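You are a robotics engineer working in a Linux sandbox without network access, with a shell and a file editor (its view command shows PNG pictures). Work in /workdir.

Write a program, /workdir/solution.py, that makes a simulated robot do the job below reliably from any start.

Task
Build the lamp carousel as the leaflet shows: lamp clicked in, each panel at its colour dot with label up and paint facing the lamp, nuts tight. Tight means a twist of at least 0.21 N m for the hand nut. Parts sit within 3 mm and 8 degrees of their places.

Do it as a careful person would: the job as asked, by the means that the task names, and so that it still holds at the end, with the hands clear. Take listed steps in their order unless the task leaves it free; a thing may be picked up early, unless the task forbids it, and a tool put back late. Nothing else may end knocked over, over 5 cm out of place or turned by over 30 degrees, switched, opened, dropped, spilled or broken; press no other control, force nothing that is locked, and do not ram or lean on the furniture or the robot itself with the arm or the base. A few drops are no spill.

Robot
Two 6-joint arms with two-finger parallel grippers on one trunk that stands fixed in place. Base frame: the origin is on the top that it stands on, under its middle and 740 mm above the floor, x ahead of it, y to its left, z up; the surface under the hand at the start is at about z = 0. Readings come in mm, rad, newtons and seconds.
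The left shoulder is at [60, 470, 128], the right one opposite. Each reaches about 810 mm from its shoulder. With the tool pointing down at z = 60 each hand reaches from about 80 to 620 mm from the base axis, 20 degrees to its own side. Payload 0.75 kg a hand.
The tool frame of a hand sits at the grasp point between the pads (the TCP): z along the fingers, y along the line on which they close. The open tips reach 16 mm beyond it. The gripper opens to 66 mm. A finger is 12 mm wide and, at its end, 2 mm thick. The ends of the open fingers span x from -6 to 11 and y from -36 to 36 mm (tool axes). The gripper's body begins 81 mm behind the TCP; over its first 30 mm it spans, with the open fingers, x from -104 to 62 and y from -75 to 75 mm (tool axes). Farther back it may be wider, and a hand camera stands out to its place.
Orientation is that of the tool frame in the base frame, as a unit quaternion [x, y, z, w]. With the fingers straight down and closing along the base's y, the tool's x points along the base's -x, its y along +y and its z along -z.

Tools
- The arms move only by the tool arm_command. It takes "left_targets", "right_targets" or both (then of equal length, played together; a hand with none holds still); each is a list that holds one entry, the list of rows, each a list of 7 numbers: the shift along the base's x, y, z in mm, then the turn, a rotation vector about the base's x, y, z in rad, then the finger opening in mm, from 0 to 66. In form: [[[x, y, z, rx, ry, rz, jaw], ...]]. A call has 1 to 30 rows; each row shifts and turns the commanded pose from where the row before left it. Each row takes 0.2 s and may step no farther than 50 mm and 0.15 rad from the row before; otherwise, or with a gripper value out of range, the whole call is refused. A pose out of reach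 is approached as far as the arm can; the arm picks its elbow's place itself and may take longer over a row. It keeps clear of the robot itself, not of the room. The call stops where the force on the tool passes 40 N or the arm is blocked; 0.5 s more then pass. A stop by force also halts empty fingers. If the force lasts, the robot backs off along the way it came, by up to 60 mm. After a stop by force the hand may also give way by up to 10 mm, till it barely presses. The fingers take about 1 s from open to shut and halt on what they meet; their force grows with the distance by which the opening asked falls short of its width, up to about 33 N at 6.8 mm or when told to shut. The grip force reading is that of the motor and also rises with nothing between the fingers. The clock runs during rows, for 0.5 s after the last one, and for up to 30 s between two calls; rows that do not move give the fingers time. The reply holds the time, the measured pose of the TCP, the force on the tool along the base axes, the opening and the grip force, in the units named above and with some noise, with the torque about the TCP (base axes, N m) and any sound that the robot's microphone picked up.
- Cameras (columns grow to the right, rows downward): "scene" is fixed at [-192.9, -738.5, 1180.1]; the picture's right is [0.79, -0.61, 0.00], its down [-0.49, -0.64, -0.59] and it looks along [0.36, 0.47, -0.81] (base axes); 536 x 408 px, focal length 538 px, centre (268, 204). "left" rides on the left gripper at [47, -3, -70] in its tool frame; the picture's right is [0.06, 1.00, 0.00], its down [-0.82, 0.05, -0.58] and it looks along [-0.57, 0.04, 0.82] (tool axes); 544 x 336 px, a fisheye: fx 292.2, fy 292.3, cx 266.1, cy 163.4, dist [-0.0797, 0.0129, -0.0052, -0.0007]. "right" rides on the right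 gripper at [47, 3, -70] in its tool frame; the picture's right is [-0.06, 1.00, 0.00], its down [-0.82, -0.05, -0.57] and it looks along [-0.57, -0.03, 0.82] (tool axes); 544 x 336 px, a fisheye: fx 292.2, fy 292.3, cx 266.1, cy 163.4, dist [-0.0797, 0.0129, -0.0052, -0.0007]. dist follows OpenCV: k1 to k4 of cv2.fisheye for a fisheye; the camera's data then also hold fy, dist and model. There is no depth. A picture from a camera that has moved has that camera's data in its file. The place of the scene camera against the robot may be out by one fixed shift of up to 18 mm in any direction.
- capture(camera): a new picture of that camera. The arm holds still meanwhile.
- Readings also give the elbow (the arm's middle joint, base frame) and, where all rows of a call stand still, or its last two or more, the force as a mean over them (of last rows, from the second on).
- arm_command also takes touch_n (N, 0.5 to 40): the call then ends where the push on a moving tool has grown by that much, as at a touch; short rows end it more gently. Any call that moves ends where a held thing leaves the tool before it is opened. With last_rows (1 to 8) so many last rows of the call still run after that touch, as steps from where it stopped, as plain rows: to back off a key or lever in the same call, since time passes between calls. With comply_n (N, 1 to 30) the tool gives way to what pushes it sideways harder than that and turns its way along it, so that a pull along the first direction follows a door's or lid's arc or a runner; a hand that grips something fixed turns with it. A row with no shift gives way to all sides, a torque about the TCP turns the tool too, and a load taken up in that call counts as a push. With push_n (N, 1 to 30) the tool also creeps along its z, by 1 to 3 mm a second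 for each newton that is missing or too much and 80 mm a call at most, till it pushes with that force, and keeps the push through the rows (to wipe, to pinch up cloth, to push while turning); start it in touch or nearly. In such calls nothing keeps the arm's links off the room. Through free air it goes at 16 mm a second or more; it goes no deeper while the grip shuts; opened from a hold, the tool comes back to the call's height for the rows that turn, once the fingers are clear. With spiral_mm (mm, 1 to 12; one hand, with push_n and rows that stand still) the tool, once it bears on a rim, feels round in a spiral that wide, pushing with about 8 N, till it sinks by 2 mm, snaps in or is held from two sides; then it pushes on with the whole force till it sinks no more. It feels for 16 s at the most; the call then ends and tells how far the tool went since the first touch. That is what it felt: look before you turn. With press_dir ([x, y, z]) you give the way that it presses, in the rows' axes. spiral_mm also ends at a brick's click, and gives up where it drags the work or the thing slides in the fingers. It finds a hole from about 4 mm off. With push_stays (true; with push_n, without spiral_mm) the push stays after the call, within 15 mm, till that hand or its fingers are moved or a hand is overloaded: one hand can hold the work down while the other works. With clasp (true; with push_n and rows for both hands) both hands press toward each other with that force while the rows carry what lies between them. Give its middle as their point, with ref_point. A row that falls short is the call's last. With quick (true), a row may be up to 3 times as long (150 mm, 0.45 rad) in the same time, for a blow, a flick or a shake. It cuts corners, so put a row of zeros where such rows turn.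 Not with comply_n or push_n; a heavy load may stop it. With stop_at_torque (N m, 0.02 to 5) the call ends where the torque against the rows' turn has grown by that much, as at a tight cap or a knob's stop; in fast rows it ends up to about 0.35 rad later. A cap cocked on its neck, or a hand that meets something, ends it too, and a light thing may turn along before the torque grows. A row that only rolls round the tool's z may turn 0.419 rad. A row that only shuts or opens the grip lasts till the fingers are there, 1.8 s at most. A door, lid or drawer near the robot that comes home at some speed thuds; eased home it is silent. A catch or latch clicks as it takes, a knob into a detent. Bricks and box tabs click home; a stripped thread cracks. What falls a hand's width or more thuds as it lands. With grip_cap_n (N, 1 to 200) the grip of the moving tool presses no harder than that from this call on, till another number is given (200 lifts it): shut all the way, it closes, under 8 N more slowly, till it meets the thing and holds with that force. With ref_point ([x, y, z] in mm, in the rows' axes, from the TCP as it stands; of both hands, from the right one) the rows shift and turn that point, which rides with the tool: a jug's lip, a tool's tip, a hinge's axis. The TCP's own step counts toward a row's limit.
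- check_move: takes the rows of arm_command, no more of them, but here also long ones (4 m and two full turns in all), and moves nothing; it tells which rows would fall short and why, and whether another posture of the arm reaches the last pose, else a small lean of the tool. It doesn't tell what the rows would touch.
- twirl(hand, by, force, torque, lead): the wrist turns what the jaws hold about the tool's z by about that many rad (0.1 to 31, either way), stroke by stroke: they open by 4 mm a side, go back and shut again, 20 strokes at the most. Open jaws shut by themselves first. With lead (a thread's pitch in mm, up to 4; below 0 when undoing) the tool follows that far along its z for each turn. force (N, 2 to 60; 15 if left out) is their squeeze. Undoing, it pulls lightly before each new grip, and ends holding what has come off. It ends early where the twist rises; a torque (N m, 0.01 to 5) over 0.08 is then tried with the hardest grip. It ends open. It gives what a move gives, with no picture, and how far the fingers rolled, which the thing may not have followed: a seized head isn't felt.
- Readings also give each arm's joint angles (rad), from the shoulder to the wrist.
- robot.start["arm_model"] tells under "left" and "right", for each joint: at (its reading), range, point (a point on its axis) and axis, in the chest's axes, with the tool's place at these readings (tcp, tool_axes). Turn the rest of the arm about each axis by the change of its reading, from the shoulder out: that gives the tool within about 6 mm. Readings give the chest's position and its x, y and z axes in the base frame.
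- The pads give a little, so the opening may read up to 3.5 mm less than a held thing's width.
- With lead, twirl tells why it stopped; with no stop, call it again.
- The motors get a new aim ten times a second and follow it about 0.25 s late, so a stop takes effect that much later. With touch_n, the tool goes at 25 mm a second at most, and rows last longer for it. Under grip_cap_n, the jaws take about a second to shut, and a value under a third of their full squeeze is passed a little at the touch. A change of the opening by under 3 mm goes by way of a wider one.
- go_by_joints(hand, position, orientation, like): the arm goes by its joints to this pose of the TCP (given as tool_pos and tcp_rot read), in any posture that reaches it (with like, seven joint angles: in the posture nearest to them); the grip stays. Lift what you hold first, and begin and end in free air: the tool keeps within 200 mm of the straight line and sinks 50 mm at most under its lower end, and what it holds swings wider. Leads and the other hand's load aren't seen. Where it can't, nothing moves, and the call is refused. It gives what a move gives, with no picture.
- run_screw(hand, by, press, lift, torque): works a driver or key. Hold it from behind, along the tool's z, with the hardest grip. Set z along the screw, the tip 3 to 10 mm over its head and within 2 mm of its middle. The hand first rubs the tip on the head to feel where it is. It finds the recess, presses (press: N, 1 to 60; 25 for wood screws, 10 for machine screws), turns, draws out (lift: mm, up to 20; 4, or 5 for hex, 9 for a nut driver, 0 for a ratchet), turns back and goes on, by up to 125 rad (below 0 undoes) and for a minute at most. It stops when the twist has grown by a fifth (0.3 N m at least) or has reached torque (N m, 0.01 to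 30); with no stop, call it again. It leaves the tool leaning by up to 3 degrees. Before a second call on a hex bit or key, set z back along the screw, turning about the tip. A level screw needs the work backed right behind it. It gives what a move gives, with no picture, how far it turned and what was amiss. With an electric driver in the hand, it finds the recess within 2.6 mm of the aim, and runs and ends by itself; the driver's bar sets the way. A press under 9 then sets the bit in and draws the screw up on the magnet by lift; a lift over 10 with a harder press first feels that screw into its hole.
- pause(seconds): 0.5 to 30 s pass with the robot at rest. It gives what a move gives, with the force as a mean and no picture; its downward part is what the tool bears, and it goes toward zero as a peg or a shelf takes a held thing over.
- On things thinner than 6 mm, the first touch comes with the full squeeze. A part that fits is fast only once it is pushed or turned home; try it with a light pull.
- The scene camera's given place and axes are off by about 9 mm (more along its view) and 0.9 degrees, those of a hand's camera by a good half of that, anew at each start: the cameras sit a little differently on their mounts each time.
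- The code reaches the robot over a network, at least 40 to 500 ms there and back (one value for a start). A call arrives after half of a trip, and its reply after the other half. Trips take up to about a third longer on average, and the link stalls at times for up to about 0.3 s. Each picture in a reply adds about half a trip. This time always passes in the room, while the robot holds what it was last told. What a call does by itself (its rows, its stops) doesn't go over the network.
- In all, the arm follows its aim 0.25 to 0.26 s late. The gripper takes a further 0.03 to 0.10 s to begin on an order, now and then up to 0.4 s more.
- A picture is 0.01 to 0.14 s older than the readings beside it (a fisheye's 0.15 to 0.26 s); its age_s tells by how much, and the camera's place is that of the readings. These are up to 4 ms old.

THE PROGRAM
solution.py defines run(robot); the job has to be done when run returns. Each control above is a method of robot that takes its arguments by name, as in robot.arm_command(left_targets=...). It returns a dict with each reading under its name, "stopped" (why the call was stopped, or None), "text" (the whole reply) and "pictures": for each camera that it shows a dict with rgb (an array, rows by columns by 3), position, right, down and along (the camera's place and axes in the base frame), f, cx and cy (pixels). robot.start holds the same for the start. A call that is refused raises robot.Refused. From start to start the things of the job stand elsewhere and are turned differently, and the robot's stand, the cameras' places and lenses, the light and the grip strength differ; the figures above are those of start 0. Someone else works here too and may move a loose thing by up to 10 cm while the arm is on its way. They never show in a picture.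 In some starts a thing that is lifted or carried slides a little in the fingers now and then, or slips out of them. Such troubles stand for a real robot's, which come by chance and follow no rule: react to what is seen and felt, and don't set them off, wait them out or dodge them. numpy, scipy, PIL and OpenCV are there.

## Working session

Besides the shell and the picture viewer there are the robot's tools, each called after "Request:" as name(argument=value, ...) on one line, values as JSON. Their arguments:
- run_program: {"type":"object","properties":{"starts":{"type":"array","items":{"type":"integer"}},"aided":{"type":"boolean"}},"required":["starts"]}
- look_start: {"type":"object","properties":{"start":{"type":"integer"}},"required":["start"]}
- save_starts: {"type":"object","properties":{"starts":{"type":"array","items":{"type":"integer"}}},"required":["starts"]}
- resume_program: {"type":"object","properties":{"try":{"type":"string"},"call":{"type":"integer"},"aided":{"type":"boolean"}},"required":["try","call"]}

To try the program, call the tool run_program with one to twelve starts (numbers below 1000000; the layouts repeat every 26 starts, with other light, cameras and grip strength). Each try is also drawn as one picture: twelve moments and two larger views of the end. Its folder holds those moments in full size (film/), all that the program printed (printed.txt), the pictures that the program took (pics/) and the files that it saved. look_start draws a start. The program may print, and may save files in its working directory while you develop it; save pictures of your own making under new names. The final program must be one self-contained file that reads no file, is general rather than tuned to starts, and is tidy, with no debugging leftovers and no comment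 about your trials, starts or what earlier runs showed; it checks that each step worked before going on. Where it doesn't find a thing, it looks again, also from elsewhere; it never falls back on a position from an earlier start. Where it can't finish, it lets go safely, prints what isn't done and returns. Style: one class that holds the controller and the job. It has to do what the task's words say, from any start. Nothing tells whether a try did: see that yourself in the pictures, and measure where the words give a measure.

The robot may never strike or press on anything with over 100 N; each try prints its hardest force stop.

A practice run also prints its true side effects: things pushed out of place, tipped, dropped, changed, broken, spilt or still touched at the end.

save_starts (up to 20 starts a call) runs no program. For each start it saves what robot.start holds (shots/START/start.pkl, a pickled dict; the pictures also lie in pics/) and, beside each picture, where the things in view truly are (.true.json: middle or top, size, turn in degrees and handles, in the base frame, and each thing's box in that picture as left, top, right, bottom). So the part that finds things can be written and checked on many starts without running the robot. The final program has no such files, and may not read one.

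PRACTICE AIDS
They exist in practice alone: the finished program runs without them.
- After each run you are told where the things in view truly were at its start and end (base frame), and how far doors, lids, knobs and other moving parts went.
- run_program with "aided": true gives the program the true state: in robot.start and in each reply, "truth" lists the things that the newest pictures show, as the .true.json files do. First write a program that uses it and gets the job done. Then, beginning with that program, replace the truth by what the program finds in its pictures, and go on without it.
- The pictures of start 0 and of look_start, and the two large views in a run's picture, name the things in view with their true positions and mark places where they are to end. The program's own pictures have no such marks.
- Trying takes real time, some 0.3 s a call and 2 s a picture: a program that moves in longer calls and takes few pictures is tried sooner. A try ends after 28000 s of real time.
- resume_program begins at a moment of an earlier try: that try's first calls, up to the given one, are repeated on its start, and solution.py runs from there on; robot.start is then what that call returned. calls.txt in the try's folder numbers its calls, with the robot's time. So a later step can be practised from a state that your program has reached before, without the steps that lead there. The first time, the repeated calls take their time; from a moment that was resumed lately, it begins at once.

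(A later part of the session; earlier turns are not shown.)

```bash
cd /workdir; cat src/c_parts.py src/f_survey.py
```

```text
# ---------------------------------------------------------------- the parts
# A part's frame lies at the middle of its underside. The base's x points to the yellow dot, a panel's x out of its back.

PLATE, HUB_TOP, SOCKET_TOP, HOLDER_TOP, ROD_TOP, ROD_CIRCLE, PAINT_TOP = 16.0, 24.0, 30.0, 32.0, 153.0, 93.0, 100.0
SLOTS = {colour: spin(2, k * 60 * DEG) @ shift(78, 0, PLATE) for k, colour in enumerate(HUES)}
RODS = [spin(2, angle * DEG) @ shift(ROD_CIRCLE, 0, 0) for angle in (30, 150, 270)]
DOT = np.array([18., 0, 0])
ALL_TURNS = spin(2, np.arange(24) * 15 * DEG)
SHEET = spin(1, 30 * DEG)
HOLDER = box((-5.45, 5.45), (-28.9, 28.9), (0, HOLDER_TOP - PLATE))
RACK_SLOTS = [shift(x, y, 8) for x, y in product((-38, 38), (62, 0, -62))]
RACK_PEGS = [shift(0, y, 6) for y in (78, 26, -26, -78)]
SOLIDS = {
    "base": [drum(107, 0, PLATE), drum(20, PLATE, HUB_TOP), drum(11.75, PLATE, SOCKET_TOP),
             *copies(SLOTS.values(), HOLDER), *copies(RODS, drum(4, PLATE, ROD_TOP))],
    "leaflet": [box((0, 190), (-212, 212), (0, 3)), *placed(SHEET, [box((-6, 12), (-216, 216), (0, 305))])],
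    "panel rack": [box((-57, 57), (-91, 91), (0, 8)), *copies(RACK_SLOTS, HOLDER)],
    "lamp rack": [box((-25, 25), (-102, 102), (0, 6)), *placed(RACK_PEGS[0], [drum(9, 0, 14)]), *copies(RACK_PEGS[1:], drum(4, 0, 30))],
    "ring stand": [box((-104, 104), (-8, 8), (0, 14)), box((-8, 8), (-104, 104), (0, 14))],
    "lamp": [drum(3, 0, 126), drum(7, 14, 110)],
    "narrow tube": [drum(15, 0, 114)],
    "wide tube": [drum(23.5, 0, 114)],
    "lid": [drum(20, 0, 7), drum(25, 7, 17)],
    "panel": [box((-1.5, 1.5), (-25, 25), (0, 120))],
    "spacer": [drum(7, 0, 122)],
    "ring": copies(spin(2, np.arange(12) * 30 * DEG), box((66, 102), (-20, 20), (0, 6))),
    "nut": [drum(7.3, 0, 5), drum(13, 5, 16)],
}


def base_edges(eye):
    out = [rim(107, PLATE, "not mat", 72), rim(11.75, SOCKET_TOP, "light", 24), rim(-4.1, SOCKET_TOP - 1, "light", 12),
           end_arc(eye, 19.9, HUB_TOP, 1, "dark", 30)]
    for slot in SLOTS.values():
        local = apply(inverse(slot), eye)
        holder = box_outline(local, HOLDER, "dark", 5)
        edges = [holder[holder[:, 2] > 4], rim(8.25, 0, "vivid", 16, DOT[:2])]
        for side in (-1, 1):
            if -side * local[0] > -0.3 * local[2] and abs(local[0]) < 0.9 * local[2]:
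                edges.append(line((side * 2.6, -22, 13.9), (side * 2.6, 22, 13.9), side * X, "dark", 8))
        out.append(moved(slot, np.vstack(edges)))
    return np.vstack(out)


def panel_rack_edges(eye):
    return box_outline(eye, SOLIDS["panel rack"][0], "dark", 5)


def lamp_rack_edges(eye):
    return box_outline(eye, SOLIDS["lamp rack"][0], "dark", 5)


def lamp_edges(eye):
    return np.vstack([flanks(eye, 2.9, 111, 124, "warm", 6), end_arc(eye, 2.3, 125.7, 1, "warm", 10),
                      flanks(eye, 3.8, 2, 13, "warm", 8), end_arc(eye, 2.8, 0, -1, "warm", 12),
                      flanks(eye, 5.6, 28, 92, ("not mat", "light"), 20),
                      drum_outline(eye, 6.8, 93.5, 109.3, EITHER, 14, 5), drum_outline(eye, 6.8, 14.7, 26.5, EITHER, 14, 5)])


def narrow_tube_edges(eye):
    return drum_outline(eye, 14.7, 0, 114, "glassy", 40, 26)


def wide_tube_edges(eye):
    return drum_outline(eye, 23.5, 0, 114, "warm", 48, 26)


def lid_edges(eye):
    face = rim(-15, 0, EITHER, 40) if eye[2] < 0 else end_arc(eye, 4.4, 16, -1, "dark", 16)
    return np.vstack([drum_outline(eye, 24.8, 7.3, 16.8, ("light", "dull"), 60, 3), face])


def panel_edges(eye):
    edges = box_outline(eye, SOLIDS["panel"][0], EITHER, 4, creases=True)
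    if eye[0] > -0.2 * length(eye - 60 * Z):
        return edges
    corners, paint = np.array([(-1.5, -25, 0), (-1.5, 25, 0), (-1.5, 25, PAINT_TOP), (-1.5, -25, PAINT_TOP)]), ("vivid", "dark")
    return np.vstack([edges[edges[:, 2] > PAINT_TOP + 2], *(line(corners[k - 1], corners[k], way, paint, count) for k, way, count in
                                                  zip(range(4), (-Y, -Z, Y, Z), (24, 12, 24, 12)))])


def spacer_edges(eye):
    return drum_outline(eye, 7, 0, 122, "blue", 24, 28)


def ring_edges(eye):
    inner = rim(-66, 6, "red", 60)
    inner[facing(inner, eye), 2] = 0
    return np.vstack([drum_outline(eye, 104, 0, 6, "red", 90, 0), inner, *(rim(-5, 5, "red", 14, rod[:2, 3]) for rod in RODS)])


def nut_edges(eye):
    """The outline of the star-shaped knob, and of its collar when seen from the side."""
    star, out = spin(2, np.arange(16) * np.pi / 8)[:, :3, 0] * np.tile((14, 11.8), 8)[:, None], []
    for start, end in zip(star, np.roll(star, -1, 0)):
        up = -1 if (eye @ unit(start + end) > 13) == (eye[2] > 16) else 1
        level = (10.5 + 5.5 * up) * Z
        out.append(line(start + level, end + level, unit(np.cross(end - start, Z)) + 0.3 * up * Z, "dark", 3, 0.2))
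    bearings, elevation = wrapped(heading(star - eye) - heading(-eye)), np.arctan2(eye[2] - 10, length(eye[:2]))
    if elevation < 75 * DEG:
        out += [line(tip + 5 * Z, tip + 16 * Z, unit(tip), "dark", 6, 0.15) for tip in star[[bearings.argmin(), bearings.argmax()]]]
    if elevation < 35 * DEG:
        out += [flanks(eye, 7.3, 0, 4, "dark", 3), end_arc(eye, 7.3, 0, -1, "dark", 20)]
    return np.vstack(out)


def finger_edges(opening):
    out = []
    for side in (-1, 1):
        back, front, far, side_low, side_high = np.array(
            [(-2, -0.08, 16), (7.8, -0.04, 16), (-20.6, 5.1, -35), (7.8, 1.9, 16), (18.9, 26.3, -40)]) * (1, side, 1) + side * opening / 2 * Y
        out += [line(back, far, -X, "dark", 24), line(back, front, Z, "dark", 8, 0.2), line(side_low, side_high, (1, 0.3 * side, 0.3), "dark", 20)]
    return np.vstack(out)


EDGES = {"base": base_edges, "panel rack": panel_rack_edges, "lamp rack": lamp_rack_edges, "lamp": lamp_edges,
         "narrow tube": narrow_tube_edges, "wide tube": wide_tube_edges, "lid": lid_edges, "panel": panel_edges,
         "spacer": spacer_edges, "ring": ring_edges, "nut": nut_edges}


def circles(radii, heights, count=12):
    return np.vstack([rim(radius, height, "light", count)[:, :3] for radius, height in product(radii, heights)])


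def lattice(xs, ys, zs):
    return np.array(list(product(xs, ys, zs)), float)


def fringe(x, y, z):
    """Points round a rectangle."""
    return np.vstack([lattice((-x, x), np.linspace(-y, y, 14), [z]), lattice(np.linspace(-x, x, int(14 * x / y)), (-y, y), [z])])


# By what a thing is first found: groups of points that show a tint, and the turns that have to be tried.
MARKS = {
    "base": ([("white", circles((35, 55, 100), [PLATE])), ("mat", circles([118], [0], 36)),
              ("black", np.vstack([apply(slot, lattice([0], (-22, -8, 8, 22), [12])) for slot in SLOTS.values()]))], (0, 60, 4)),
    "leaflet": ([("white", apply(SHEET, np.vstack([lattice([0], np.linspace(-200, 200, 15), [12]), lattice([0], (-202, 202), range(30, 160, 20))]))),
                 ("mat", np.vstack([lattice([-10], np.linspace(-200, 200, 15), [0]), lattice(range(0, 70, 10), (-222, 222), [0])]))], (-40, 40, 2)),
    "panel rack": ([("black", fringe(51, 85, 8)), ("mat", fringe(67, 101, 0))], (0, 180, 3)),
    "lamp rack": ([("black", fringe(19, 96, 6)), ("mat", fringe(35, 112, 0)), ("blue", lattice([0], (-78, -26, 26), (40, 70, 100))),
                   ("black", lattice((-18, 18), (66, 80, 94), [6])), ("mat", lattice((-15, 0, 15), (-114, -130), [0]))], (0, 360, 3)),
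    "ring": ([("red", circles((72, 98), [6], 18)), ("mat", circles([116], [0], 24))], (0, 1, 1)),
    "ring stand": ([(tint, np.vstack(apply(ALL_TURNS[::6], lattice((35, 45, 55), (-aside, aside), [12])))) for tint, aside in (("black", 5), ("mat", 16))], (0, 90, 3)),
    "narrow tube": ([("glassy", circles([9], (12, 40, 72, 104), 6)), ("mat", circles([24], [0]))], (0, 1, 1)),
    "wide tube": ([("amber", circles([16], (12, 40, 72, 104), 6)), ("mat", circles([33], [0]))], (0, 1, 1)),
    "lid": ([("white", circles((12, 20), [16])), ("mat", circles([36], [0]))], (0, 1, 1)),
    "nut": ([("black", circles([8], [12], 8)), ("mat", circles([23], [4]))], (0, 1, 1)),
}
TINT_OF = {"base": "pale", "leaflet": "motley", "panel rack": "black", "lamp rack": "black", "ring stand": "black", "lamp": "pale",
           "narrow tube": "glassy", "wide tube": "amber", "lid": "pale", "panel": "pale", "spacer": "blue", "ring": "red", "nut": "black"}
MIDDLE = {"lamp": 60, "narrow tube": 57, "wide tube": 57, "lid": 12, "panel": 60, "spacer": 61, "ring": 3, "nut": 10.5}
EITHER_WAY_UP = ("narrow tube", "wide tube", "spacer", "ring")
PANEL_CORNERS = np.array([(0, -25, -60), (0, 25, -60), (0, 25, 60), (0, -25, 60)])
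PANEL_BORDER = np.vstack([np.linspace(PANEL_CORNERS[k - 1], PANEL_CORNERS[k], count, endpoint=False) for k, count in enumerate((10, 5, 10, 5))])


def flips_about(middle):
    """A part as it is, and turned upside down about this height."""
    return shift(0, 0, middle) @ spin(0, np.array([0, np.pi])) @ shift(0, 0, -middle)


def tumbled(kind, aside, turn):
    """Doubt about a part that may lie in any way."""
    about = adjoint(shift(0, 0, MIDDLE[kind]))
    small = 3 if kind in ("lid", "nut") else 1
    return about @ spread(aside, aside, aside, small * turn, small * turn, {"panel": turn, "nut": 0.2, "ring": turn}.get(kind, 1e-4)) @ about.T


ROBOT_SOLIDS = [drum(55, 0, 60), drum(38, 0, 120), *placed(shift(0, 0, 100) @ spin(1, -18 * DEG), [drum(30, 0, 700)]),
                *(solid for place in SHOULDER.values() for solid in placed(shift(*place[:2], 0), [drum(112, 0, 22), drum(76, 0, 190)]))]


# ---------------------------------------------------------------- how the parts are held

PINCH, HOVER = np.array([2.0, 0, 10.0]), 45
SHIFTED = spread(5, 5, 0.02, 1e-4, 1e-4, 0.05)
LEANS = np.array([0, 8, 16, 24, 32, 40, 50, -10, -20, -30, -40]) * DEG


def steepness(tools):
    """Above zero where a tool points down enough. High above the table it may lie level."""
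    return np.clip((tools[..., 2, 3] - 240) / 100, -0.4, 0.15) - tools[..., 2, 2]


def grips(places, yaws=(0,), leans=LEANS):
    """Tool poses in a part's frame that pinch it at one of these places."""
    return np.array([place @ pointing(yaw, lean) @ pose(place=-PINCH) for place, yaw, lean in product(places, yaws, leans)])


def holding(width, gap, force, options, turns=ALL_TURNS):
    """How wide a part is in the fingers, the gap on each side before they shut, and the turns that leave it alike."""
    return Record(width=width, opening=min(66, width + 2 * gap), force=force, grips=options, turns=turns)


ACROSS = (90 * DEG, -90 * DEG)
HOLDS = {
    "lamp": holding(14, 10, 200, grips([shift(0, 0, 101)])),
    "narrow tube": holding(30, 10, 20, grips([shift(0, 0, 100)])),
    "wide tube": holding(47, 10, 20, grips([shift(0, 0, 100)])),
    "lid": holding(50, 8, 20, grips([shift(0, 0, 12)])),
    "panel": holding(3, 10, 200, grips([shift(0, y, 108) for y in (0, -10, 10)], ACROSS), ALL_TURNS[:1]),
    "spacer": holding(14, 6, 200, grips([shift(0, 0, 106)])),
    "ring": holding(38, 10, 200, grips(ALL_TURNS @ shift(85, 0, 2), ACROSS, LEANS[[0, 2, 4, 8]]), ALL_TURNS[::8]),
    "nut": holding(26, 9, 200, grips([shift(-1, 0, 11)], leans=np.array([0, 4, 8, 12, 16, 24, 32, 42, -12, -24]) * DEG)),
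}


@lru_cache(maxsize=None)
def any_holds(kind):
    """Every way to pinch a part that keeps it clear of the palm. The lamp is only held by its caps."""
    usual, leans = HOLDS[kind], np.arange(-180, 180, 15) * DEG
    heights = {"lamp": (21, 101), "lid": [12], "nut": [11], "ring": [2]}.get(kind, np.linspace(14, 2 * MIDDLE[kind] - 14, 5))
    ways = [(usual.width, grips(shift(0, 0, heights), heading(ALL_TURNS[:, :3, 0]), leans))]
    if kind == "panel":
        by_edges = [grips(shift(0, 0, heights), (roll, roll + np.pi), leans) @ shift(0, 0, 25 * abs(roll)) for roll in (0, -0.17, 0.17, -0.35, 0.35)]
        ways = [(50, np.vstack(by_edges)), (3, grips(pose(place=lattice([0], (-13, 0, 13), heights)), ACROSS, leans))]
    elif kind == "ring":
        ways = [(usual.width, usual.grips)]
    return [holding(width, 8, usual.force, options[hand_gaps(options, width, SOLIDS[kind], False) > 8]) for width, options in ways]


# A nut runs down its rod by this many rad. The wrist's axis meets the pads at SPINDLE, and the hand sweeps SWEEP round it.
THREAD_START, LEAD, RUN_DOWN, TIGHT = 151.6, 1.25 / (2 * np.pi), 38.0, 0.21
SPINDLE, SWEEP = np.array([1.0, 0, 10.0]), [drum(75, -84, -43), drum(124, -160, -79), drum(42, -245, -105)]


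# Where a part that has caught on its opening is tried next.
FEELERS = np.array([(0, 0), (0, 0), (0, 0), (0.8, 0), (-0.8, 0), (0, 0), (0, 1), (0, -1), (0, 0), (1.5, 1), (-1.5, -1), (1.5, -1), (-1.5, 1)])


def seat_on(parent, local, *gates, lean=np.inf, slack=0):
    """A place for a part: the heights at which it passes an opening on its way down, and how far the tool may lean.

    Where a part has fallen, the fingertips may meet the table up to slack before they are fully round it.
    """
    return Record(parent=parent, local=local, gates=gates, lean=lean, slack=slack)


# ---------------------------------------------------------------- the table

CELL = 4.0
TABLE = (250, -70), (370, 560)
ROOM_WALLS = [box((640, 1000), (-900, 900), (0, 200))]
UNSEEN_WALLS = ROOM_WALLS + [box((-150, 640), (-640, 430), (0, 156)), box((470, 640), (-340, 220), (0, 275))]
# Where a hand looks over the table from, round after round: x, y to its own side, turn towards the middle and lean.
OVERLOOKS = (((230, 430, 90, -10), (120, 300, 20, -5), (300, 180, 70, 0), (330, 260, 150, -10)),
             ((400, 400, 40, -5), (60, 230, 80, 0), (180, 130, 10, -5), (260, 420, -40, -10)),
             ((330, 330, 0, -15), (40, 260, 0, 10), (380, 260, 110, -15), (200, 250, 120, -10)))

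STANDS_ALONE = ("narrow tube", "wide tube", "lid", "nut")
STEPS = ["lamp", "narrow tube", "wide tube", "lid", "blue panel", "yellow panel", "red panel", "orange panel", "green panel",
         "purple panel", *["spacer"] * 3, "ring", *["nut"] * 3]

    # ------------------------------------------------------------ finding things

    def review(self, shots):
        """Goes through earlier pictures, with the arms believed to stand as they stood then."""
        now = Record(joints=[arm.joints for arm in self.arms.values()])
        for shot in [*shots, now]:
            for arm, joints in zip(self.arms.values(), shot.joints):
                self.set_joints(arm, joints)
            if shot is not now:
                yield shot

    def camera_of(self, shot):
        return chain(shot.arm.name, shot.joints[shot.arm is self.right], shot.arm.errors)[-1] @ shot.arm.camera.local

    def family(self, thing):
        """A thing and all that rides with it."""
        return [thing] + [rider for each in self.things if each.parent is thing for rider in self.family(each)]

    def tints_at(self, shots, points, grow=1.0):
        """The mean tint at each point over the pictures that show it; grey where none does."""
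        total, count, solids = np.zeros((len(points), 3)), 1e-6, self.solids(self.arms.values(), cameras=True)
        for shot in shots:
            camera = self.camera_of(shot)
            pixels = project(shot.lens, apply(inverse(camera), points))
            seen = (in_view(shot, pixels) & ~hidden(camera[:3, 3], points, solids, grow))[:, None]
            total += seen * (tints_of(sample(shot.rgb, pixels[None])[0]).T - (0, *GREY))
            count += seen
        return total / count + (0, *GREY)

    def scan(self, shots, marks, turns, middle, reach, solids=()):
        """Tries a thing in these turns all over a patch of table, outside the solids. Returns the best score and pose."""
        groups = [(tint, np.round(apply(turns, points) / CELL).astype(int)) for tint, points in marks]
        pad, (rows, columns) = max(abs(cells[..., :2]).max() for _, cells in groups), 2 * (np.array(reach) // CELL).astype(int) + 1
        grid = np.r_[middle[:2], 0] + CELL * np.dstack([*np.indices((rows + 2 * pad, columns + 2 * pad))
                                                        - np.reshape((rows // 2 + pad, columns // 2 + pad), (2, 1, 1)),
                                                        np.zeros((rows + 2 * pad, columns + 2 * pad))])
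        planes = {tint: [likeness(tints_of(shot.rgb), tint) for shot in shots] for tint, _ in marks}

        @lru_cache(maxsize=None)
        def layer(tint, level):
            total = np.zeros(grid.shape[:2], np.complex64)
            for shot, plane in zip(shots, planes[tint]):
                camera, points = self.camera_of(shot), grid + level * CELL * Z
                pixels, coarse = project(shot.lens, apply(inverse(camera), points)), points[2::4, 2::4]
                clear = ~hidden(camera[:3, 3], coarse.reshape(-1, 3), solids, 3).reshape(coarse.shape[:2])
                total += in_view(shot, pixels) * cv2.resize(clear.astype(np.float32), grid.shape[1::-1]) * (sample(plane, pixels) + 1j)
            return total

        places = grid[pad:pad + rows, pad:pad + columns]
        free, best = clearance(places[:, :, None] + 13 * Z, 0, solids) > 12, (-1, None)
        bare = np.float32(clearance(grid[:, :, None] + 3 * Z, 0, solids, 3) > 0)
        for k, turn in enumerate(turns):
            score = free * (sum(bare[pad + x:pad + x + rows, pad + y:pad + y + columns] for x, y, _ in groups[0][1][k]) / len(marks[0][1])) ** 3
            for tint, cells in groups:
                total = sum(layer(tint, z)[pad + x:pad + x + rows, pad + y:pad + y + columns] for x, y, z in cells[k])
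                score *= (total.real / (total.imag + 0.15 * len(cells[k]))) ** (1 / len(groups))
            if score.max() > best[0]:
                best = score.max(), pose(place=places.reshape(-1, 3)[score.argmax()]) @ turn
        return best

    def spot(self, shots, kind, middle=TABLE[0], reach=TABLE[1], skip=(), ruled_out=()):
        """Where a thing of this kind stands clear of all others, or None."""
        marks, angles = MARKS[kind]
        turns = shift(0, 0, 14 * (kind == "ring")) @ spin(2, np.arange(*angles) * DEG)
        taken = [*ROBOT_SOLIDS, *ruled_out, *self.solids((*skip, *self.arms.values()), cameras=True)]
        score, frame = self.scan(shots, marks, turns, middle, reach, taken)
        self.note("spot", kind, round(score, 2), frame[:3, 3].round(), round(heading(frame[:3, 0]) / DEG))
        return frame if score > 0.42 else None

    def turned_to_dots(self, shot, frame):
        """The base's pose, from one that is right but for sixths of a turn; None if the dots don't tell."""
        dots = apply(frame, np.array([apply(slot, DOT) for slot in SLOTS.values()]))
        tints = self.tints_at([shot], (dots[:, None] + circles((0.1, 4), [0], 6)).reshape(-1, 3), -9).reshape(6, -1, 3)
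        colours, hues = (tints[..., 1:] - GREY).mean(1), np.array(list(HUES.values())) * DEG
        fits = np.array([np.exp(-(wrapped(heading(colours) - np.roll(hues, k)) / 0.45) ** 2) @ np.minimum(length(colours) / 0.15, 1)
                         for k in range(6)])
        self.note("dots", fits.round(1))
        return frame @ spin(2, fits.argmax() * 60 * DEG) if fits.max() > np.sort(fits)[-2] + 1.3 else None

    def find_base(self, shots):
        """Finds the base in each picture on its own, which also shows how the arms truly stand."""
        found = False
        for shot in self.review(shots):
            frame = self.spot([shot], "base", *((self.base.local[:3, 3], (90, 90)) if found else TABLE), self.things)
            frame = None if frame is None else self.turned_to_dots(shot, frame)
            if frame is not None:
                if not found:
                    self.base = self.base or self.add("base", frame, np.zeros(6))
                    self.assume(self.base, None, frame, (60, 60, 0.02, 1e-4, 1e-4, 0.2))
                self.constrain(self.base, shot.arm.camera, to_twist(inverse(self.base.local) @ frame), np.eye(6)[[0, 1, 5]], (5, 5, 0.05))
                found = self.see(shot, self.base, 0.55) or found
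        return found

    def confirm(self, shots, thing):
        """Takes in all that the pictures show of a thing. Tells whether they show it, or None if none of them could."""
        verdicts = [self.see(shot, thing, 0.6 if thing.kind == "nut" else 0.5) for shot in self.review(shots)]
        self.note("confirm", thing.name, "".join({True: "Y", False: "n", None: "."}[each] for each in verdicts))
        return verdicts.count(True) > verdicts.count(False) / 2 if set(verdicts) - {None} else None

    def find(self, shots, kind, known=None):
        """Looks for a thing that stands on the table, a new one unless one is given. Tells whether it was found."""
        thing = known or self.add(kind, shift(0, 0, -500), np.zeros(6))
        before, ruled_out = (thing.parent, thing.local), []
        for _ in range(3):
            frame = self.spot(shots, kind, *TABLE, self.family(thing) + [self.stand] * (kind == "ring"), ruled_out)
            if frame is None:
                break
            if known and kind == "panel rack":
                frame = frame @ spin(2, np.pi * (frame[:3, 0] @ before[1][:3, 0] < 0))
            self.assume(thing, None, frame, (4, 4, 0.02, 1e-4, 1e-4, {"nut": 0.25, "panel rack": 0.05, "lamp rack": 0.04}.get(kind, 1e-4)))
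            if kind not in EDGES or self.confirm(shots, thing):
                thing.seat = seat_on(None, thing.local, 0)
                if kind == "ring":
                    self.find_holes(shots, thing)
                return True
            ruled_out += placed(frame, [drum(8, 0, 20)])
        self.assume(thing, *before, (2, 2, 0.02, 1e-4, 1e-4, 0.02))
        if not known:
            self.things.remove(thing)
        return False

    def find_holes(self, shots, ring):
        """Turns the ring to where its holes show, and finds the stand under it."""
        angles, dents = np.arange(0, 360, 1.5) * DEG, 0
        for shot in shots:
            tints = self.tints_at([shot], apply(ring.local, ROD_CIRCLE * spin(2, angles)[:, :3, 0] + 6 * Z), -2)
            before, after = np.roll(tints, 4, 0), np.roll(tints, -4, 0)
            dent = np.minimum(length(tints - before), length(tints - after)) - length(before - after)
            dents += (np.clip(dent, 0, 0.4) * (np.minimum(before, after)[:, 1] > 0.7)).reshape(3, -1).sum(0)
        dents = dents + 0.7 * (np.roll(dents, 1) + np.roll(dents, -1))
        self.note("holes", dents.argmax() * 1.5, np.sort(dents)[[-1, -3, -6, -10]])
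        self.assume(ring, None, ring.local @ spin(2, angles[dents.argmax()] - 30 * DEG), (2, 2, 0.02, 1e-4, 1e-4, 0.02))
        self.confirm(shots, ring)
        frame = self.spot(shots, "ring stand", ring.local[:3, 3], (4, 4), self.things)
        if frame is not None:
            self.stand = self.stand or self.add("ring stand", frame, np.zeros(6))
            self.stand.local = frame

    def overlook(self, views):
        """Pictures of the table from both hands, high above it."""
        shots = []
        for arm, side in ((self.left, 1), (self.right, -1)):
            for x, y, yaw, lean in views:
                if self.visit(arm, shift(x, side * y, 330) @ pointing(-side * yaw * DEG, lean * DEG)):
                    shots.append(self.snap(arm))
            self.park(arm)
        return shots

    def survey(self):
        """Finds the base and everything that stands round it, looking from more places for what doesn't show."""
        for arm in self.arms.values():
            self.prepare(arm, self.robot.start["pictures"][arm.name])
        for arm in self.arms.values():
            self.park(arm)
        shots, rounds = self.overlook(OVERLOOKS[0]), list(OVERLOOKS[1:])

        def seek(*kinds):
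            for kind in kinds:
                while not (self.find_base(shots) if kind == "base" else self.find(shots, kind)):
                    if not rounds:
                        raise LookupError(f"didn't find the {kind}")
                    shots.extend(self.overlook(rounds.pop(0)))

        seek("base", "leaflet", "ring", "lamp rack")
        self.add_rider("lamp", seat_on(*self.named("lamp rack"), RACK_PEGS[0], 14), (0.5, 0.5, 0.1, 0.015, 0.015, 1e-4))
        for peg in RACK_PEGS[1:]:
            self.add_rider("spacer", seat_on(*self.named("lamp rack"), peg, 30), (0.5, 0.5, 0.1, 0.01, 0.01, 1e-4))
        seek("panel rack")
        panels = [self.add_rider("panel", seat_on(*self.named("panel rack"), slot, 16), (0.7, 0.8, 0.1, 0.01, 0.03, 0.015)) for slot in RACK_SLOTS]
        seek("wide tube", "narrow tube", "lid", "nut", "nut", "nut")
        self.walls = ROOM_WALLS
        self.tell_apart(shots, panels)

    def named(self, name):
        return [thing for thing in self.things if thing.name == name]

    def add_rider(self, kind, seat, sigma):
        self.add(kind, seat.local, sigma, seat.parent).seat = seat
        return self.things[-1]

    def tell_apart(self, shots, panels):
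        """Finds each panel's painted side and its colour, looking from other sides until all six are told apart."""
        rack, sides, paints = panels[0].parent, spin(2, np.array([0, np.pi])), np.zeros((12, 2))
        for _ in range(6):
            faces = np.vstack([self.frame(panel) @ sides for panel in panels])
            points = apply(faces, lattice([-1.5], (-12, 0, 12), (60, 72, 84)))
            boards = [board for panel in panels for board in placed(self.frame(panel), SOLIDS["panel"])]

            def frontal(eye):
                return -(unit(eye - points[:, 4]) * faces[:, :3, 0]).sum(1)

            def liking(eye):
                return wanted @ (np.clip(frontal(eye), 0, 0.5) * (~hidden(eye, np.vstack(points), boards)).reshape(12, -1).mean(1))

            for shot in shots:
                colours = self.tints_at([shot], np.vstack(points), -0.5)[:, 1:].reshape(12, -1, 2) - GREY
                colours = colours[range(12), np.argsort(length(colours))[:, -3]]
                better = (frontal(self.camera_of(shot)[:3, 3]) > 0.22) & (length(colours) > length(paints))
                paints[better] = colours[better]
            vivid = length(paints).reshape(6, 2)
            misses = abs(wrapped(heading(paints.reshape(6, 2, 2)[range(6), vivid.argmax(1)])[:, None] - np.array(list(HUES.values())) * DEG))
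            names = linear_sum_assignment(misses ** 2)[1]
            told = (vivid.max(1) > np.maximum(0.38, 1.5 * vivid.min(1))) & (misses[range(6), names] < 28 * DEG)
            self.note("paints", vivid.T.round(2).tolist(), names, (misses[range(6), names] / DEG).round())
            if told.all():
                for panel, side, name in zip(panels, sides[vivid.argmax(1)], names):
                    panel.name, panel.local, panel.seat.local = list(HUES)[name] + " panel", panel.local @ side, panel.seat.local @ side
                return
            wanted = np.repeat(~told, 2) * np.where(length(paints) < 0.01, 1, 0.4) * np.tile(self.rng.uniform(0.5, 1, 2), 6)
            shots = [self.look_at(apply(rack.local, 70 * Z), 220, 330, liking)]
            self.confirm(shots, rack)
        raise RuntimeError("couldn't tell the panels apart")

    def look_at(self, point, near, far, liking):
        """A picture of a point by a free hand, from where the camera's place is liked best."""
        views = [(liking((tool @ arm.camera.local)[:3, 3]), arm, tool) for arm in self.arms.values() if arm.held is None
                 for tool in self.viewpoints(arm, point, self.solids((arm,)), near, far)]
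        for _, arm, tool in sorted(views, key=lambda view: -view[0])[:5]:
            if self.visit(arm, tool):
                return self.snap(arm)
        raise RuntimeError("found no place to look from")
```

```bash
cd /workdir; cat src/a_geom.py src/b_vision.py
```

```text
"""Builds the lamp carousel with both arms, guided by the two hand cameras.

Every thing, each hand and each camera has a pose in one tree, and one Kalman filter holds the errors of all of them
together with the errors of the arms. Pictures correct the filter by matching the edges of known shapes. Lengths are
in mm, angles in rad, and a pose is a 4 x 4 matrix.
"""
from contextlib import suppress
from functools import lru_cache
from itertools import product
from types import SimpleNamespace as Record

import cv2
import numpy as np
from scipy.optimize import linear_sum_assignment
from scipy.spatial.transform import Rotation

X, Y, Z = np.eye(3)
DEG = np.pi / 180


# ---------------------------------------------------------------- poses

def pose(rotation=np.eye(3), place=(0, 0, 0)):
    rotation, place = np.asarray(rotation), np.asarray(place)
    out = np.zeros(np.broadcast_shapes(rotation.shape[:-2], place.shape[:-1]) + (4, 4))
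    out[..., :3, :3], out[..., :3, 3], out[..., 3, 3] = rotation, place, 1
    return out


def shift(*place):
    return pose(place=np.stack(np.broadcast_arrays(*place), -1))


def spin(axis, angle):
    out = np.zeros(np.shape(angle) + (4, 4)) + np.eye(4)
    i, j = (axis + 1) % 3, (axis + 2) % 3
    out[..., i, i] = out[..., j, j] = np.cos(angle)
    out[..., j, i], out[..., i, j] = np.sin(angle), -np.sin(angle)
    return out


def inverse(frame):
    back = np.swapaxes(frame[..., :3, :3], -1, -2)
    return pose(back, -(back @ frame[..., :3, 3:])[..., 0])


def apply(frame, points):
    return np.asarray(points) @ np.swapaxes(frame[..., :3, :3], -1, -2) + (
        frame[..., None, :3, 3] if np.ndim(points) > 1 else frame[..., :3, 3])


def from_twist(twist):
    return pose(Rotation.from_rotvec(twist[3:]).as_matrix(), twist[:3])


def to_twist(frame):
    return np.r_[frame[:3, 3], Rotation.from_matrix(frame[:3, :3]).as_rotvec()]


def adjoint(frame):
    """Carries a twist from the axes of a frame to those of its parent."""
    turn = frame[:3, :3]
    return np.block([[turn, np.cross(frame[:3, 3], turn.T).T], [np.zeros((3, 3)), turn]])


def spread(*sigmas):
    return np.diag(np.square(sigmas))


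def length(vectors):
    return np.sqrt(np.einsum("...i,...i", vectors, vectors))


def unit(vectors):
    return vectors / np.maximum(length(vectors), 1e-9)[..., None]


def heading(vector):
    return np.arctan2(vector[..., 1], vector[..., 0])


def wrapped(angle, period=2 * np.pi):
    return (angle + period / 2) % period - period / 2


def tilt(frame):
    return np.arccos(np.clip(frame[2, 2], -1, 1))


def pointing(yaw, lean):
    """A tool that points down, leaning out towards yaw, with its camera on the side that it leans from."""
    return spin(2, yaw) @ spin(1, np.pi - lean)


# ---------------------------------------------------------------- the arms

SHOULDER = {"left": np.array([60, 470, 128.]), "right": np.array([60, -470, 128.])}
UPPER_ARM, FOREARM, WRIST_TO_TOOL = np.array([59.55, 0, 300]), np.array([0, 0, 300.]), 199.7
JOINT_AXES = (2, 1, 1, 2, 1, 2)
JOINT_LOW = np.array([-2.9, -1.75, 0.3, -2.95, 0.3, -2.95])
JOINT_HIGH = np.array([2.9, 1.17, 2.95, 2.95, 2.13, 2.95])
# The errors of an arm: its stand, joint zeros, two links, and a rest that changes with the posture.
STAND, ZEROS, LINK2, LINK3, DRIFT = slice(0, 6), slice(6, 12), slice(12, 15), slice(15, 18), slice(18, 24)
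ARM_SIGMA = np.repeat([3.2, 0.004, 0.005, 0.031, 2.0, 1.0, 0.7, 0.003], 3)
MOUNT_SIGMA = (3, 3, 5.5, 0.006, 0.006, 0.006)
MASSES = {3: 0.88, 4: 0.96, 7: 0.5}
SOFTNESS = np.array([0, 24, 24, 84, 54, 0]) * 1e-6
FRICTION = np.array([4.9, 4.0, 4.4, 0.9, 1.2, 4.8]) * 1e-3
LOAD_FRICTION = np.array([0, 11, 7.6, 32, 11, 0]) * 1e-6


def chain(side, joints, errors=np.zeros(24)):
    """The frames of an arm: its stand, its six joints and its tool."""
    angles = joints + errors[ZEROS]
    links = {2: UPPER_ARM + errors[LINK2], 3: FOREARM + errors[LINK3]}
    frames = [pose(place=SHOULDER[side]) @ from_twist(errors[STAND])]
    for k, axis in enumerate(JOINT_AXES):
        joint = spin(axis, angles[..., k])
        joint[..., :3, 3] = links.get(k, 0)
        frames.append(frames[-1] @ joint)
    return frames + [frames[-1] @ (shift(0, 0, WRIST_TO_TOOL) @ from_twist(errors[DRIFT]))]


def joint_twists(frames):
    return np.array([np.r_[np.cross(f[:3, 3], f[:3, a]), f[:3, a]] for f, a in zip(frames[1:], JOINT_AXES)]).T


def solve_joints(side, tool):
    """The joint angles for a tool pose, and how much farther the arm could stretch."""
    wrist = tool[..., :3, 3] - WRIST_TO_TOOL * tool[..., :3, 2] - SHOULDER[side]
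    upper, fore, knee = length(UPPER_ARM), length(FOREARM), np.arctan2(UPPER_ARM[0], UPPER_ARM[2])
    span, swing = length(wrist), heading(wrist)
    bend = np.arccos(np.clip((span ** 2 - upper ** 2 - fore ** 2) / (2 * upper * fore), -1, 1))
    lift = np.arctan2(length(wrist[..., :2]), wrist[..., 2]) - np.arctan2(fore * np.sin(bend), upper + fore * np.cos(bend))
    rest = spin(1, -lift - bend) @ spin(2, -swing) @ tool
    joints = (swing, lift - knee, bend + knee, heading(rest[..., :3, 2]), np.arccos(np.clip(rest[..., 2, 2], -1, 1)),
              np.arctan2(rest[..., 2, 1], -rest[..., 2, 0]))
    return np.stack(joints, -1), upper + fore - span


def within_reach(side, tool):
    """A tool pose, drawn back to the shoulder if the arm would have to stretch fully for it."""
    outward = unit(tool[:3, 3] - WRIST_TO_TOOL * tool[:3, 2] - SHOULDER[side])
    return pose(place=outward * min(0, solve_joints(side, tool)[1] - 2)) @ tool


def trailing(side, joints):
    """How far the command has to lead each joint against the arm's weight, and by how much more against its friction."""
    frames, load = chain(side, joints), np.zeros(np.shape(joints))
    for k, axis in enumerate(JOINT_AXES):
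        for link, mass in MASSES.items():
            lever = frames[link][..., :3, 3] - frames[k + 1][..., :3, 3]
            load[..., k] += (link > k + 1) * mass * (np.cross(lever, Z) * frames[k + 1][..., :3, axis]).sum(-1)
    return SOFTNESS * load, FRICTION + LOAD_FRICTION * abs(load)


# ---------------------------------------------------------------- solids

def box(x, y, z):
    """A box between the given limits along each axis."""
    limits = np.array([x, y, z], float)
    return Record(frame=pose(place=limits.mean(1)), half=abs(np.diff(limits)[:, 0]) / 2, round=False)


def drum(radius, bottom, top):
    return Record(frame=shift(0, 0, (bottom + top) / 2), half=np.array([radius, radius, (top - bottom) / 2]), round=True)


def placed(frame, solids):
    return [Record(frame=frame @ solid.frame, half=solid.half, round=solid.round) for solid in solids]


def copies(frames, solid):
    return [placed(frame, [solid])[0] for frame in frames]


def distance_to(solid, points):
    near = abs((points - solid.frame[:3, 3]) @ solid.frame[:3, :3])
    if solid.round:
        near[:, 0], near[:, 1] = np.hypot(near[:, 0], near[:, 1]), -1e3
    near -= solid.half
    return length(np.maximum(near, 0)) + np.minimum(near.max(1), 0)


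def clearance(centres, radii, solids, enough=30):
    """For each set of balls, the least gap to the solids and to the table."""
    points = centres.reshape(-1, 3)
    reach = np.broadcast_to(radii, centres.shape[:-1]).ravel()
    gaps = np.minimum(points[:, 2] - reach, enough)
    low, high = (points - (reach + enough)[:, None]).T.copy(), (points + (reach + enough)[:, None]).T.copy()
    for solid in solids:
        middle, size = solid.frame[:3, 3], abs(solid.frame[:3, :3]) @ solid.half
        near = np.flatnonzero(low[2] < middle[2] + size[2])
        for k in (1, 0):
            near = near[(low[k, near] < middle[k] + size[k]) & (high[k, near] > middle[k] - size[k])]
        gaps[near] = np.minimum(gaps[near], distance_to(solid, points[near]) - reach[near])
    return gaps.reshape(centres.shape[:-1]).min(-1)


def sight(eye, points, solids, grow=0.0):
    """How far the eye sees towards each point before a solid is in the way."""
    out, ways = np.full(len(points), np.inf), unit(points - eye).T
    for solid in solids:
        start, rays = (eye - solid.frame[:3, 3]) @ solid.frame[:3, :3], solid.frame[:3, :3].T @ ways + 1e-9
        half = solid.half + grow
        middle, depth = -start[:, None] / rays, abs(half[:, None] / rays)
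        enter, leave = (middle - depth).max(0), (middle + depth).min(0)
        if solid.round:
            a, b = rays[0] ** 2 + rays[1] ** 2, start[:2] @ rays[:2]
            root = np.sqrt(np.maximum(b * b - a * (start[:2] @ start[:2] - half[0] ** 2), 0))
            enter, leave = np.maximum(enter, (-b - root) / a), np.minimum(leave, (-b + root) / a)
        out = np.where((enter < leave) & (leave > 0) & (enter < out), enter, out)
    return out


def hidden(eye, points, solids, grow=0.0):
    return sight(eye, points, solids, grow) < length(points - eye) - 0.8 - 2 * max(grow, 0)


def balls(solids, largest=18):
    """Rows of x, y, z and radius that fill the solids."""
    out = []
    for solid in solids:
        radius = min(solid.half.min(), solid.half[0] if solid.round and solid.half[0] < solid.half[2] else largest)
        room = solid.half - radius
        steps = [np.linspace(-r, r, 1 + int(np.ceil(2 * r / max(radius, 9)))) for r in room]
        points = np.array(list(product(*steps)))
        if solid.round:
            points[:, :2] *= np.minimum(1, room[0] / np.maximum(length(points[:, :2]), 1e-9))[:, None]
        out.append(np.c_[apply(solid.frame, points), np.full(len(points), radius)])
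    return np.vstack(out)


def surface_points(solids, rng, count=60):
    """Points on the skin of some solids, the normals there, and a third as many points a little way off."""
    def gap(points):
        return np.min([distance_to(solid, points) for solid in solids], 0)

    filling = balls(solids)
    cloud = rng.uniform((filling[:, :3] - filling[:, 3:]).min(0) - 14, (filling[:, :3] + filling[:, 3:]).max(0) + 14, (40000, 3))
    skin = cloud[abs(gap(cloud) + 0.6) < 0.6][:count]
    normals = unit(np.stack([gap(skin + 0.1 * axis) - gap(skin - 0.1 * axis) for axis in np.eye(3)], 1))
    return skin, normals, cloud[gap(cloud) > 9][:count // 3]


def climb(score, frames, pivots, rng):
    """Nudges many poses towards a higher score, keeping ever fewer. Returns the best three that lie apart."""
    scores = score(frames)
    for step, keep in zip(np.geomspace(25, 3, 60), np.geomspace(400, 20, 60).astype(int)):
        order = np.argsort(-scores)[:800]
        places = frames[order, :3, 3]
        crowd = np.tril(length(places[:, None] - places) < 20, -1).sum(1)
        frames = frames[order[np.argsort(0.004 * crowd - scores[order])[:keep]]]
        nudges = rng.normal(size=(keep * 6, 6)) * rng.uniform(0, 1, (keep * 6, 6)) ** 2 * step * np.repeat([1, 1.2 / length(pivots).max()], 3)
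        nudges[::6], about = 0, pose(place=rng.choice(pivots, keep * 6))
        tries = np.repeat(frames, 6, 0) @ about @ pose(Rotation.from_rotvec(nudges[:, 3:]).as_matrix(), nudges[:, :3]) @ inverse(about)
        scores = score(tries).reshape(keep, 6)
        frames, scores = tries[6 * np.arange(keep) + scores.argmax(1)], scores.max(1)
    frames = frames[np.argsort(-scores)]
    return frames[~np.tril(length(frames[:, None, :3, 3] - frames[:, :3, 3]) < 12, -1).any(1)][:3]


def hand_solids(opening):
    """The body of a gripper, in its tool frame."""
    wide = opening / 2 + 45
    return [box((-36, 34), (-wide, wide), (-84, -43)), box((-35, 35), (-80, 80), (-113, -79)),
            box((30, 66), (-22, 22), (-100, -60)), box((-117, -30), (-40, 40), (-157, -80)), drum(42, -245, -105)]


def finger_solids(opening):
    return [box((-2 - 0.37 * up, 8 + 0.25 * up), (side * opening / 2, side * (opening / 2 + 2 + 0.44 * up)), (16 - up, 31 - up))
            for side in (-1, 1) for up in (15, 30, 45, 60)]


def finger_balls(opening):
    """Points on the outside of the two wedge-shaped fingers."""
    out = []
    for side, up in product((-1, 1), (0, 5, 10, 16, 23, 31, 40, 50)):
        xs = np.linspace(-2 - 0.37 * up, 8 + 0.25 * up, 3 + up // 14)
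        ys = np.linspace(0.1 * up, 2 + 0.44 * up, 2 + up // 20)
        out += [(x, side * (opening / 2 + y), 16 - up, 0) for x, y in product(xs, ys)]
    return np.array(out)


def hand_gaps(tools, opening, solids, fingers=True):
    """The least gap between a hand at each of these poses and the solids, with no table."""
    own, aloft = np.vstack([balls(hand_solids(opening))] + [finger_balls(opening)] * fingers), shift(0, 0, 1000)
    return clearance(apply(aloft @ tools, own[:, :3]), own[:, 3], placed(aloft, solids))


# ---------------------------------------------------------------- pictures

# A cue is a mix of red, green and blue that is higher on a thing than beside it. An edge names two, and either may show.
CUES = {"light": lambda r, g, b: (r + g + b) / 3, "dark": lambda r, g, b: -(r + g + b) / 3, "warm": lambda r, g, b: 0.7 * (r - b),
        "blue": lambda r, g, b: b - (r + g) / 2, "red": lambda r, g, b: 0.7 * (r - g), "not mat": lambda r, g, b: r - 2 * g + b,
        "glassy": lambda r, g, b: -6 * np.hypot(r - g + 25, b - g - 22), "vivid": lambda *rgb: np.ptp(rgb, 0),
        "dull": lambda *rgb: -np.ptp(rgb, 0)}
EITHER = ("light", "dark")
# A tint is a colour against the mat's, in logarithms: lightness, red against green, blue against green.
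MAT, GREY = np.array([136., 168., 146.]), np.array([0.18, 0.11])
TINTS = {"mat": ((-0.5, 0.15), (-0.05, 0.06), (-0.04, 0.03)), "black": ((-3, -0.45), (0.08, 0.25), (0.02, 0.18)),
         "white": ((-0.05, 1), (0.14, 0.3), (0, 0.16)), "glassy": ((-0.35, -0.08), (-0.08, 0.06), (0.07, 0.16)),
         "amber": ((-0.9, -0.2), (0.15, 0.6), (-0.9, -0.22)), "blue": ((-1.1, -0.35), (-0.4, -0.1), (0.45, 0.8)),
         "red": ((-0.6, 0), (0.8, 1.5), (0, 0.25)), "pale": ((-0.45, 1), (0.09, 0.32), (-0.03, 0.2))}
HUES = {"yellow": -78, "blue": 117, "orange": -44, "green": -147, "purple": 60, "red": -4}


def edge_points(points, along, outward, cue):
    """Rows of a point, the way of its edge, the way off the thing, and two cues."""
    cues = [list(CUES).index(name) for name in ((cue, cue) if isinstance(cue, str) else cue)]
    return np.hstack([np.broadcast_to(part, (len(points), np.shape(part)[-1])) for part in (points, along, outward, cues)])


def line(start, end, outward, cue, count, trim=0.06):
    start, way = np.array(start, float), np.subtract(end, start)
    return edge_points(start + np.linspace(trim, 1 - trim, count)[:, None] * way, unit(way), np.array(outward), cue)


def rim(radius, height, cue, count, centre=(0, 0)):
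    """A level circle with the thing inside it, or with a negative radius the edge of a hole."""
    outward = spin(2, np.arange(count) * 2 * np.pi / count)[:, :3, 0]
    return edge_points(np.r_[centre, height] + radius * outward, np.cross(Z, outward), outward, cue)


def facing(edges, eye):
    """Which of the edges have their outward side turned to the eye."""
    return ((eye - edges[:, :3]) * edges[:, 6:9]).sum(1) > 0


def flanks(eye, radius, bottom, top, cue, count):
    """The two sides of an upright cylinder's outline."""
    if length(eye[:2]) < 1.05 * radius:
        return np.zeros((0, 11))
    turn = np.arccos(radius / length(eye[:2]))
    ways = [spin(2, heading(eye) + side * turn)[:3, 0] for side in (-1, 1)]
    return np.vstack([line(radius * way + bottom * Z, radius * way + top * Z, way, cue, count) for way in ways])


def end_arc(eye, radius, height, up, cue, count):
    """The part of a cylinder's top (up = 1) or bottom (up = -1) rim that belongs to its outline."""
    edges = rim(radius, height, cue, count)
    edges = edges[facing(edges, eye) != (up * (eye[2] - height) > 0)]
    edges[:, 6:9] += up * Z
    return edges


def drum_outline(eye, radius, bottom, top, cue, around, along):
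    return np.vstack([flanks(eye, radius, bottom, top, cue, along), end_arc(eye, radius, top, 1, cue, around),
                      end_arc(eye, radius, bottom, -1, cue, around)])


def box_outline(eye, solid, cue, spacing, creases=False):
    local, axes, out = apply(inverse(solid.frame), eye), np.eye(3), []
    for k, a, b in product(range(3), (-1, 1), (-1, 1)):
        i, j = (k + 1) % 3, (k + 2) % 3
        if 0 < int(a * local[i] > solid.half[i]) + (b * local[j] > solid.half[j]) < 2 + creases:
            outward, along = a * axes[i] + b * axes[j], axes[k] * solid.half[k]
            middle, count = outward * solid.half, int(2 * solid.half[k] / spacing) + 2
            out.append(line(middle - along, middle + along, outward, cue, count, 0.6 / count))
    return moved(solid.frame, np.vstack(out + [np.zeros((0, 11))]))


def moved(frame, edges):
    turn = frame[:3, :3].T
    return np.hstack([apply(frame, edges[:, :3]), edges[:, 3:6] @ turn, edges[:, 6:9] @ turn, edges[:, 9:]])


def project(lens, points):
    """Pixels of points that are given in a fisheye camera's frame."""
    aside = np.maximum(np.hypot(points[..., 0], points[..., 1]), 1e-9)
    angle = np.arctan2(aside, points[..., 2])
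    scale = angle * np.polyval([*lens["dist"][::-1], 1], np.minimum(angle, 1.3) ** 2) / aside
    return points[..., :2] * scale[..., None] * (lens["f"], lens["fy"]) + (lens["cx"], lens["cy"])


def pixel_rays(lens, pixels):
    aside = (pixels - (lens["cx"], lens["cy"])) / (lens["f"], lens["fy"]) + 1e-9
    angle = length(aside)
    for _ in range(3):
        angle = length(aside) / np.polyval([*lens["dist"][::-1], 1], angle ** 2)
    return np.c_[unit(aside) * np.sin(angle)[:, None], np.cos(angle)]


def mat_colour(rgb, otherwise):
    red, green, blue = rgb.transpose(2, 0, 1).astype(float)
    mat = rgb[(green > 1.12 * red) & (green < 1.45 * red) & (green > 1.02 * blue) & (green < 1.35 * blue) & (green > 80)]
    return np.median(mat, 0) if len(mat) > 4000 else otherwise


def tints_of(rgb):
    red, green, blue = (np.log((rgb[..., k] / float(MAT[k]) + 0.08) / 1.08) for k in range(3))
    return np.array([(red + green + blue) / 3, red - green, blue - green])


def likeness(tints, name):
    return np.exp(-sum(((tint - np.clip(tint, *limits)) / soft) ** 2 for tint, limits, soft in zip(tints, TINTS[name], (0.1, 0.04, 0.03))))


def paint_likeness(tints, name):
    colour = np.stack(tints[1:], -1) - GREY
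    miss = wrapped(heading(colour) - HUES.get(name.split()[0], 0) * DEG)
    return np.exp(-(miss / 0.4) ** 4) * np.clip((length(colour) - 0.25) / 0.12, 0, 1)


def develop(picture, mat):
    """A picture, balanced on the mat's colour, and the part of it that is of use."""
    rgb = cv2.GaussianBlur((picture["rgb"] * MAT / mat).astype(np.float32), (0, 0), 0.6)
    rows, columns = np.indices(rgb.shape[:2])
    free = np.hypot(columns - picture["cx"], rows - picture["cy"]) < 278
    free[:3] = free[-3:] = free[:, :3] = free[:, -3:] = False
    return Record(lens=picture, rgb=rgb, free=free)


def sample(image, pixels):
    return cv2.remap(image, pixels.astype(np.float32), None, cv2.INTER_LINEAR, borderMode=cv2.BORDER_REPLICATE)


def gradient(plane, blur):
    soft = cv2.GaussianBlur(plane, (0, 0), blur) * (blur / 50)
    return np.dstack([cv2.Sobel(soft, -1, 1, 0), cv2.Sobel(soft, -1, 0, 1)]).view(np.complex64)[..., 0]


def in_view(shot, pixels):
    column, row = (np.clip(pixels[..., k] + 0.5, 0, size - 1).astype(int) for k, size in enumerate(shot.free.shape[::-1]))
    return shot.free[row, column]


def edge_geometry(shot, edges, frame):
    """The pixels of edge points, their outward normals there, and how the pixels move with a twist of the thing."""
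    points = apply(frame, edges[:, :3])
    pixels = project(shot.lens, points)
    slope = np.stack([(project(shot.lens, points + 0.05 * axis) - pixels) / 0.05 for axis in frame[:3, :3].T], -1)
    along = unit((slope @ edges[:, 3:6, None])[..., 0])
    normals = along[:, ::-1] * (1, -1)
    normals *= np.where(((slope @ edges[:, 6:9, None])[..., 0] * normals).sum(1) < 0, -1, 1)[:, None]
    return pixels, normals, np.concatenate([slope, np.cross(edges[:, None, :3], slope)], 2)


def edge_offsets(shot, edges, pixels, normals, reach):
    """How far along its normal the best edge lies from each point, and how strong it is."""
    steps = np.arange(-reach - 1, reach + 1.1, 0.5)
    spots = pixels[:, None] + steps[:, None] * normals[:, None]
    colours = sum(sample(shot.rgb, spots + aside * normals[:, None, ::-1] * (1, -1)) for aside in (-1, 0, 1)) / 3
    profiles, each = np.array([cue(*cv2.split(colours)) for cue in CUES.values()]), np.arange(len(edges))
    profiles = profiles[edges[:, 9:].T.astype(int), each]
    fall, steps = (profiles[..., :-2] - profiles[..., 2:]).max(0), steps[1:-1]
    peaks = (fall[:, 1:-1] >= fall[:, 2:]) & (fall[:, 1:-1] > fall[:, :-2])
    worth = peaks * np.sqrt(np.maximum(fall[:, 1:-1], 0)) * np.exp(-0.5 * (steps[1:-1] / reach) ** 2)
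    best = worth.argmax(1) + 1
    before, peak, after = (fall[each, best + k] for k in (-1, 0, 1))
    offsets = steps[best] + np.clip(0.25 * (before - after) / np.minimum(before - 2 * peak + after, -1e-6), -0.5, 0.5)
    return offsets, np.clip((peak - 2.5) / 5, 0, 1) * (worth.max(1) > 0)


def rough_matches(shot, edges, frame, prior, rng):
    """A few likely twists of a thing, found by trying many that the prior allows."""
    edges = edges[np.unique(np.linspace(0, len(edges) - 1, 130).astype(int))]
    pixels, normals, slope = edge_geometry(shot, edges, frame)
    root = np.linalg.cholesky(prior)
    slope = (slope @ root).reshape(-1, 6)
    metric = slope.T @ slope / len(edges)
    scatter = np.sqrt(np.trace(metric))
    if scatter < 1:
        return [np.zeros(6)]
    height, width = shot.free.shape
    used, cues = np.unique(edges[:, 9:].T.astype(int), return_inverse=True)
    planes = [list(CUES.values())[cue](*cv2.split(shot.rgb)) for cue in used]
    gradients = {blur: np.array([gradient(plane, blur) for plane in planes]) for blur in (2.2, 1.0)}
    inward = -(normals[:, 0] - 1j * normals[:, 1]).astype(np.complex64)
    tries = rng.normal(size=(int(np.clip(25 * scatter ** 2, 400, 5000)), 6)) * 1.3
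    stages = ((2.2, 3.0), (2.2, 2.0), (2.2, 1.2), (1.0, 0.8), (1.0, 0.5), (1.0, 0))
    for blur, step in stages[0 if scatter > 4 else 2:]:
        column, row = (np.clip(pixels[:, k] + 0.5 + tries @ slope[k::2].T, 0, size - 1).astype(int) for k, size in enumerate((width, height)))
        answer = np.maximum(*[(gradients[blur][cue, row, column] * inward).real for cue in cues.reshape(2, -1)])
        score = 60 * (answer / (1 + abs(answer)) * shot.free[row, column]).mean(1) - 0.5 * (tries ** 2).sum(1)
        tries, kept = tries[np.argsort(-score)], []
        while len(tries) and len(kept) < (12 if step > 1 else 4):
            kept.append(tries[0])
            apart = tries - tries[0]
            tries = tries[(apart @ metric * apart).sum(1) > max(step, 1.3) ** 2]
        if step:
            jitter = np.linalg.cholesky(np.linalg.inv(metric / step ** 2 + 3 * np.eye(6)))
            tries = np.vstack([kept, np.repeat(kept, 600 // len(kept), 0) + rng.normal(size=(600 // len(kept) * len(kept), 6)) @ jitter.T * 0.7])
    return [root @ twist for twist in kept[:3]]


def edge_news(slope, normals, weight, offsets):
    """What offsets of edge points tell about a twist. Blur and light shift whole outlines, which is allowed for."""
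    angle = heading(normals)
    bias = np.c_[1.5 + 0 * angle, 0.25 * np.stack([wave(k * angle) for wave in (np.cos, np.sin) for k in (1, 2)], 1)]
    both = np.c_[(normals[:, None] @ slope)[:, 0], offsets, bias]
    sums = both.T @ (both * weight[:, None]) * min(1, 6 / np.sqrt(len(both))) / 0.35 ** 2
    taken = np.linalg.solve(sums[7:, 7:] + np.eye(5), sums[7:, :7])
    sums = sums[:7, :7] - sums[:7, 7:] @ taken
    return sums[:6, :6], sums[:6, 6], both[:, :7] - bias @ taken


def fine_match(shot, edges, frame, prior, twist, reaches):
    """The twist that lays the edges best on the picture, what the picture says about it, and the share that fits."""
    belief = np.linalg.inv(prior)
    for reach in reaches:
        pixels, normals, slope = edge_geometry(shot, edges, frame @ from_twist(twist))
        offsets, strength = edge_offsets(shot, edges, pixels, normals, reach)
        strength, miss = strength * in_view(shot, pixels), offsets
        for _ in range(3):
            news, pull, rest = edge_news(slope, normals, strength / (1 + (miss / (0.4 * reach)) ** 2) ** 2, offsets)
            step = np.linalg.solve(news + belief, pull - belief @ twist)
            miss = rest @ np.r_[-step, 1]
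        twist = twist + step
    fits, surprise = strength * np.exp(-(miss / 1.1) ** 4), twist @ belief @ twist
    return Record(twist=twist, news=news, fits=fits, share=fits.mean(), surprise=surprise, score=60 * fits.mean() - 0.5 * surprise)
```

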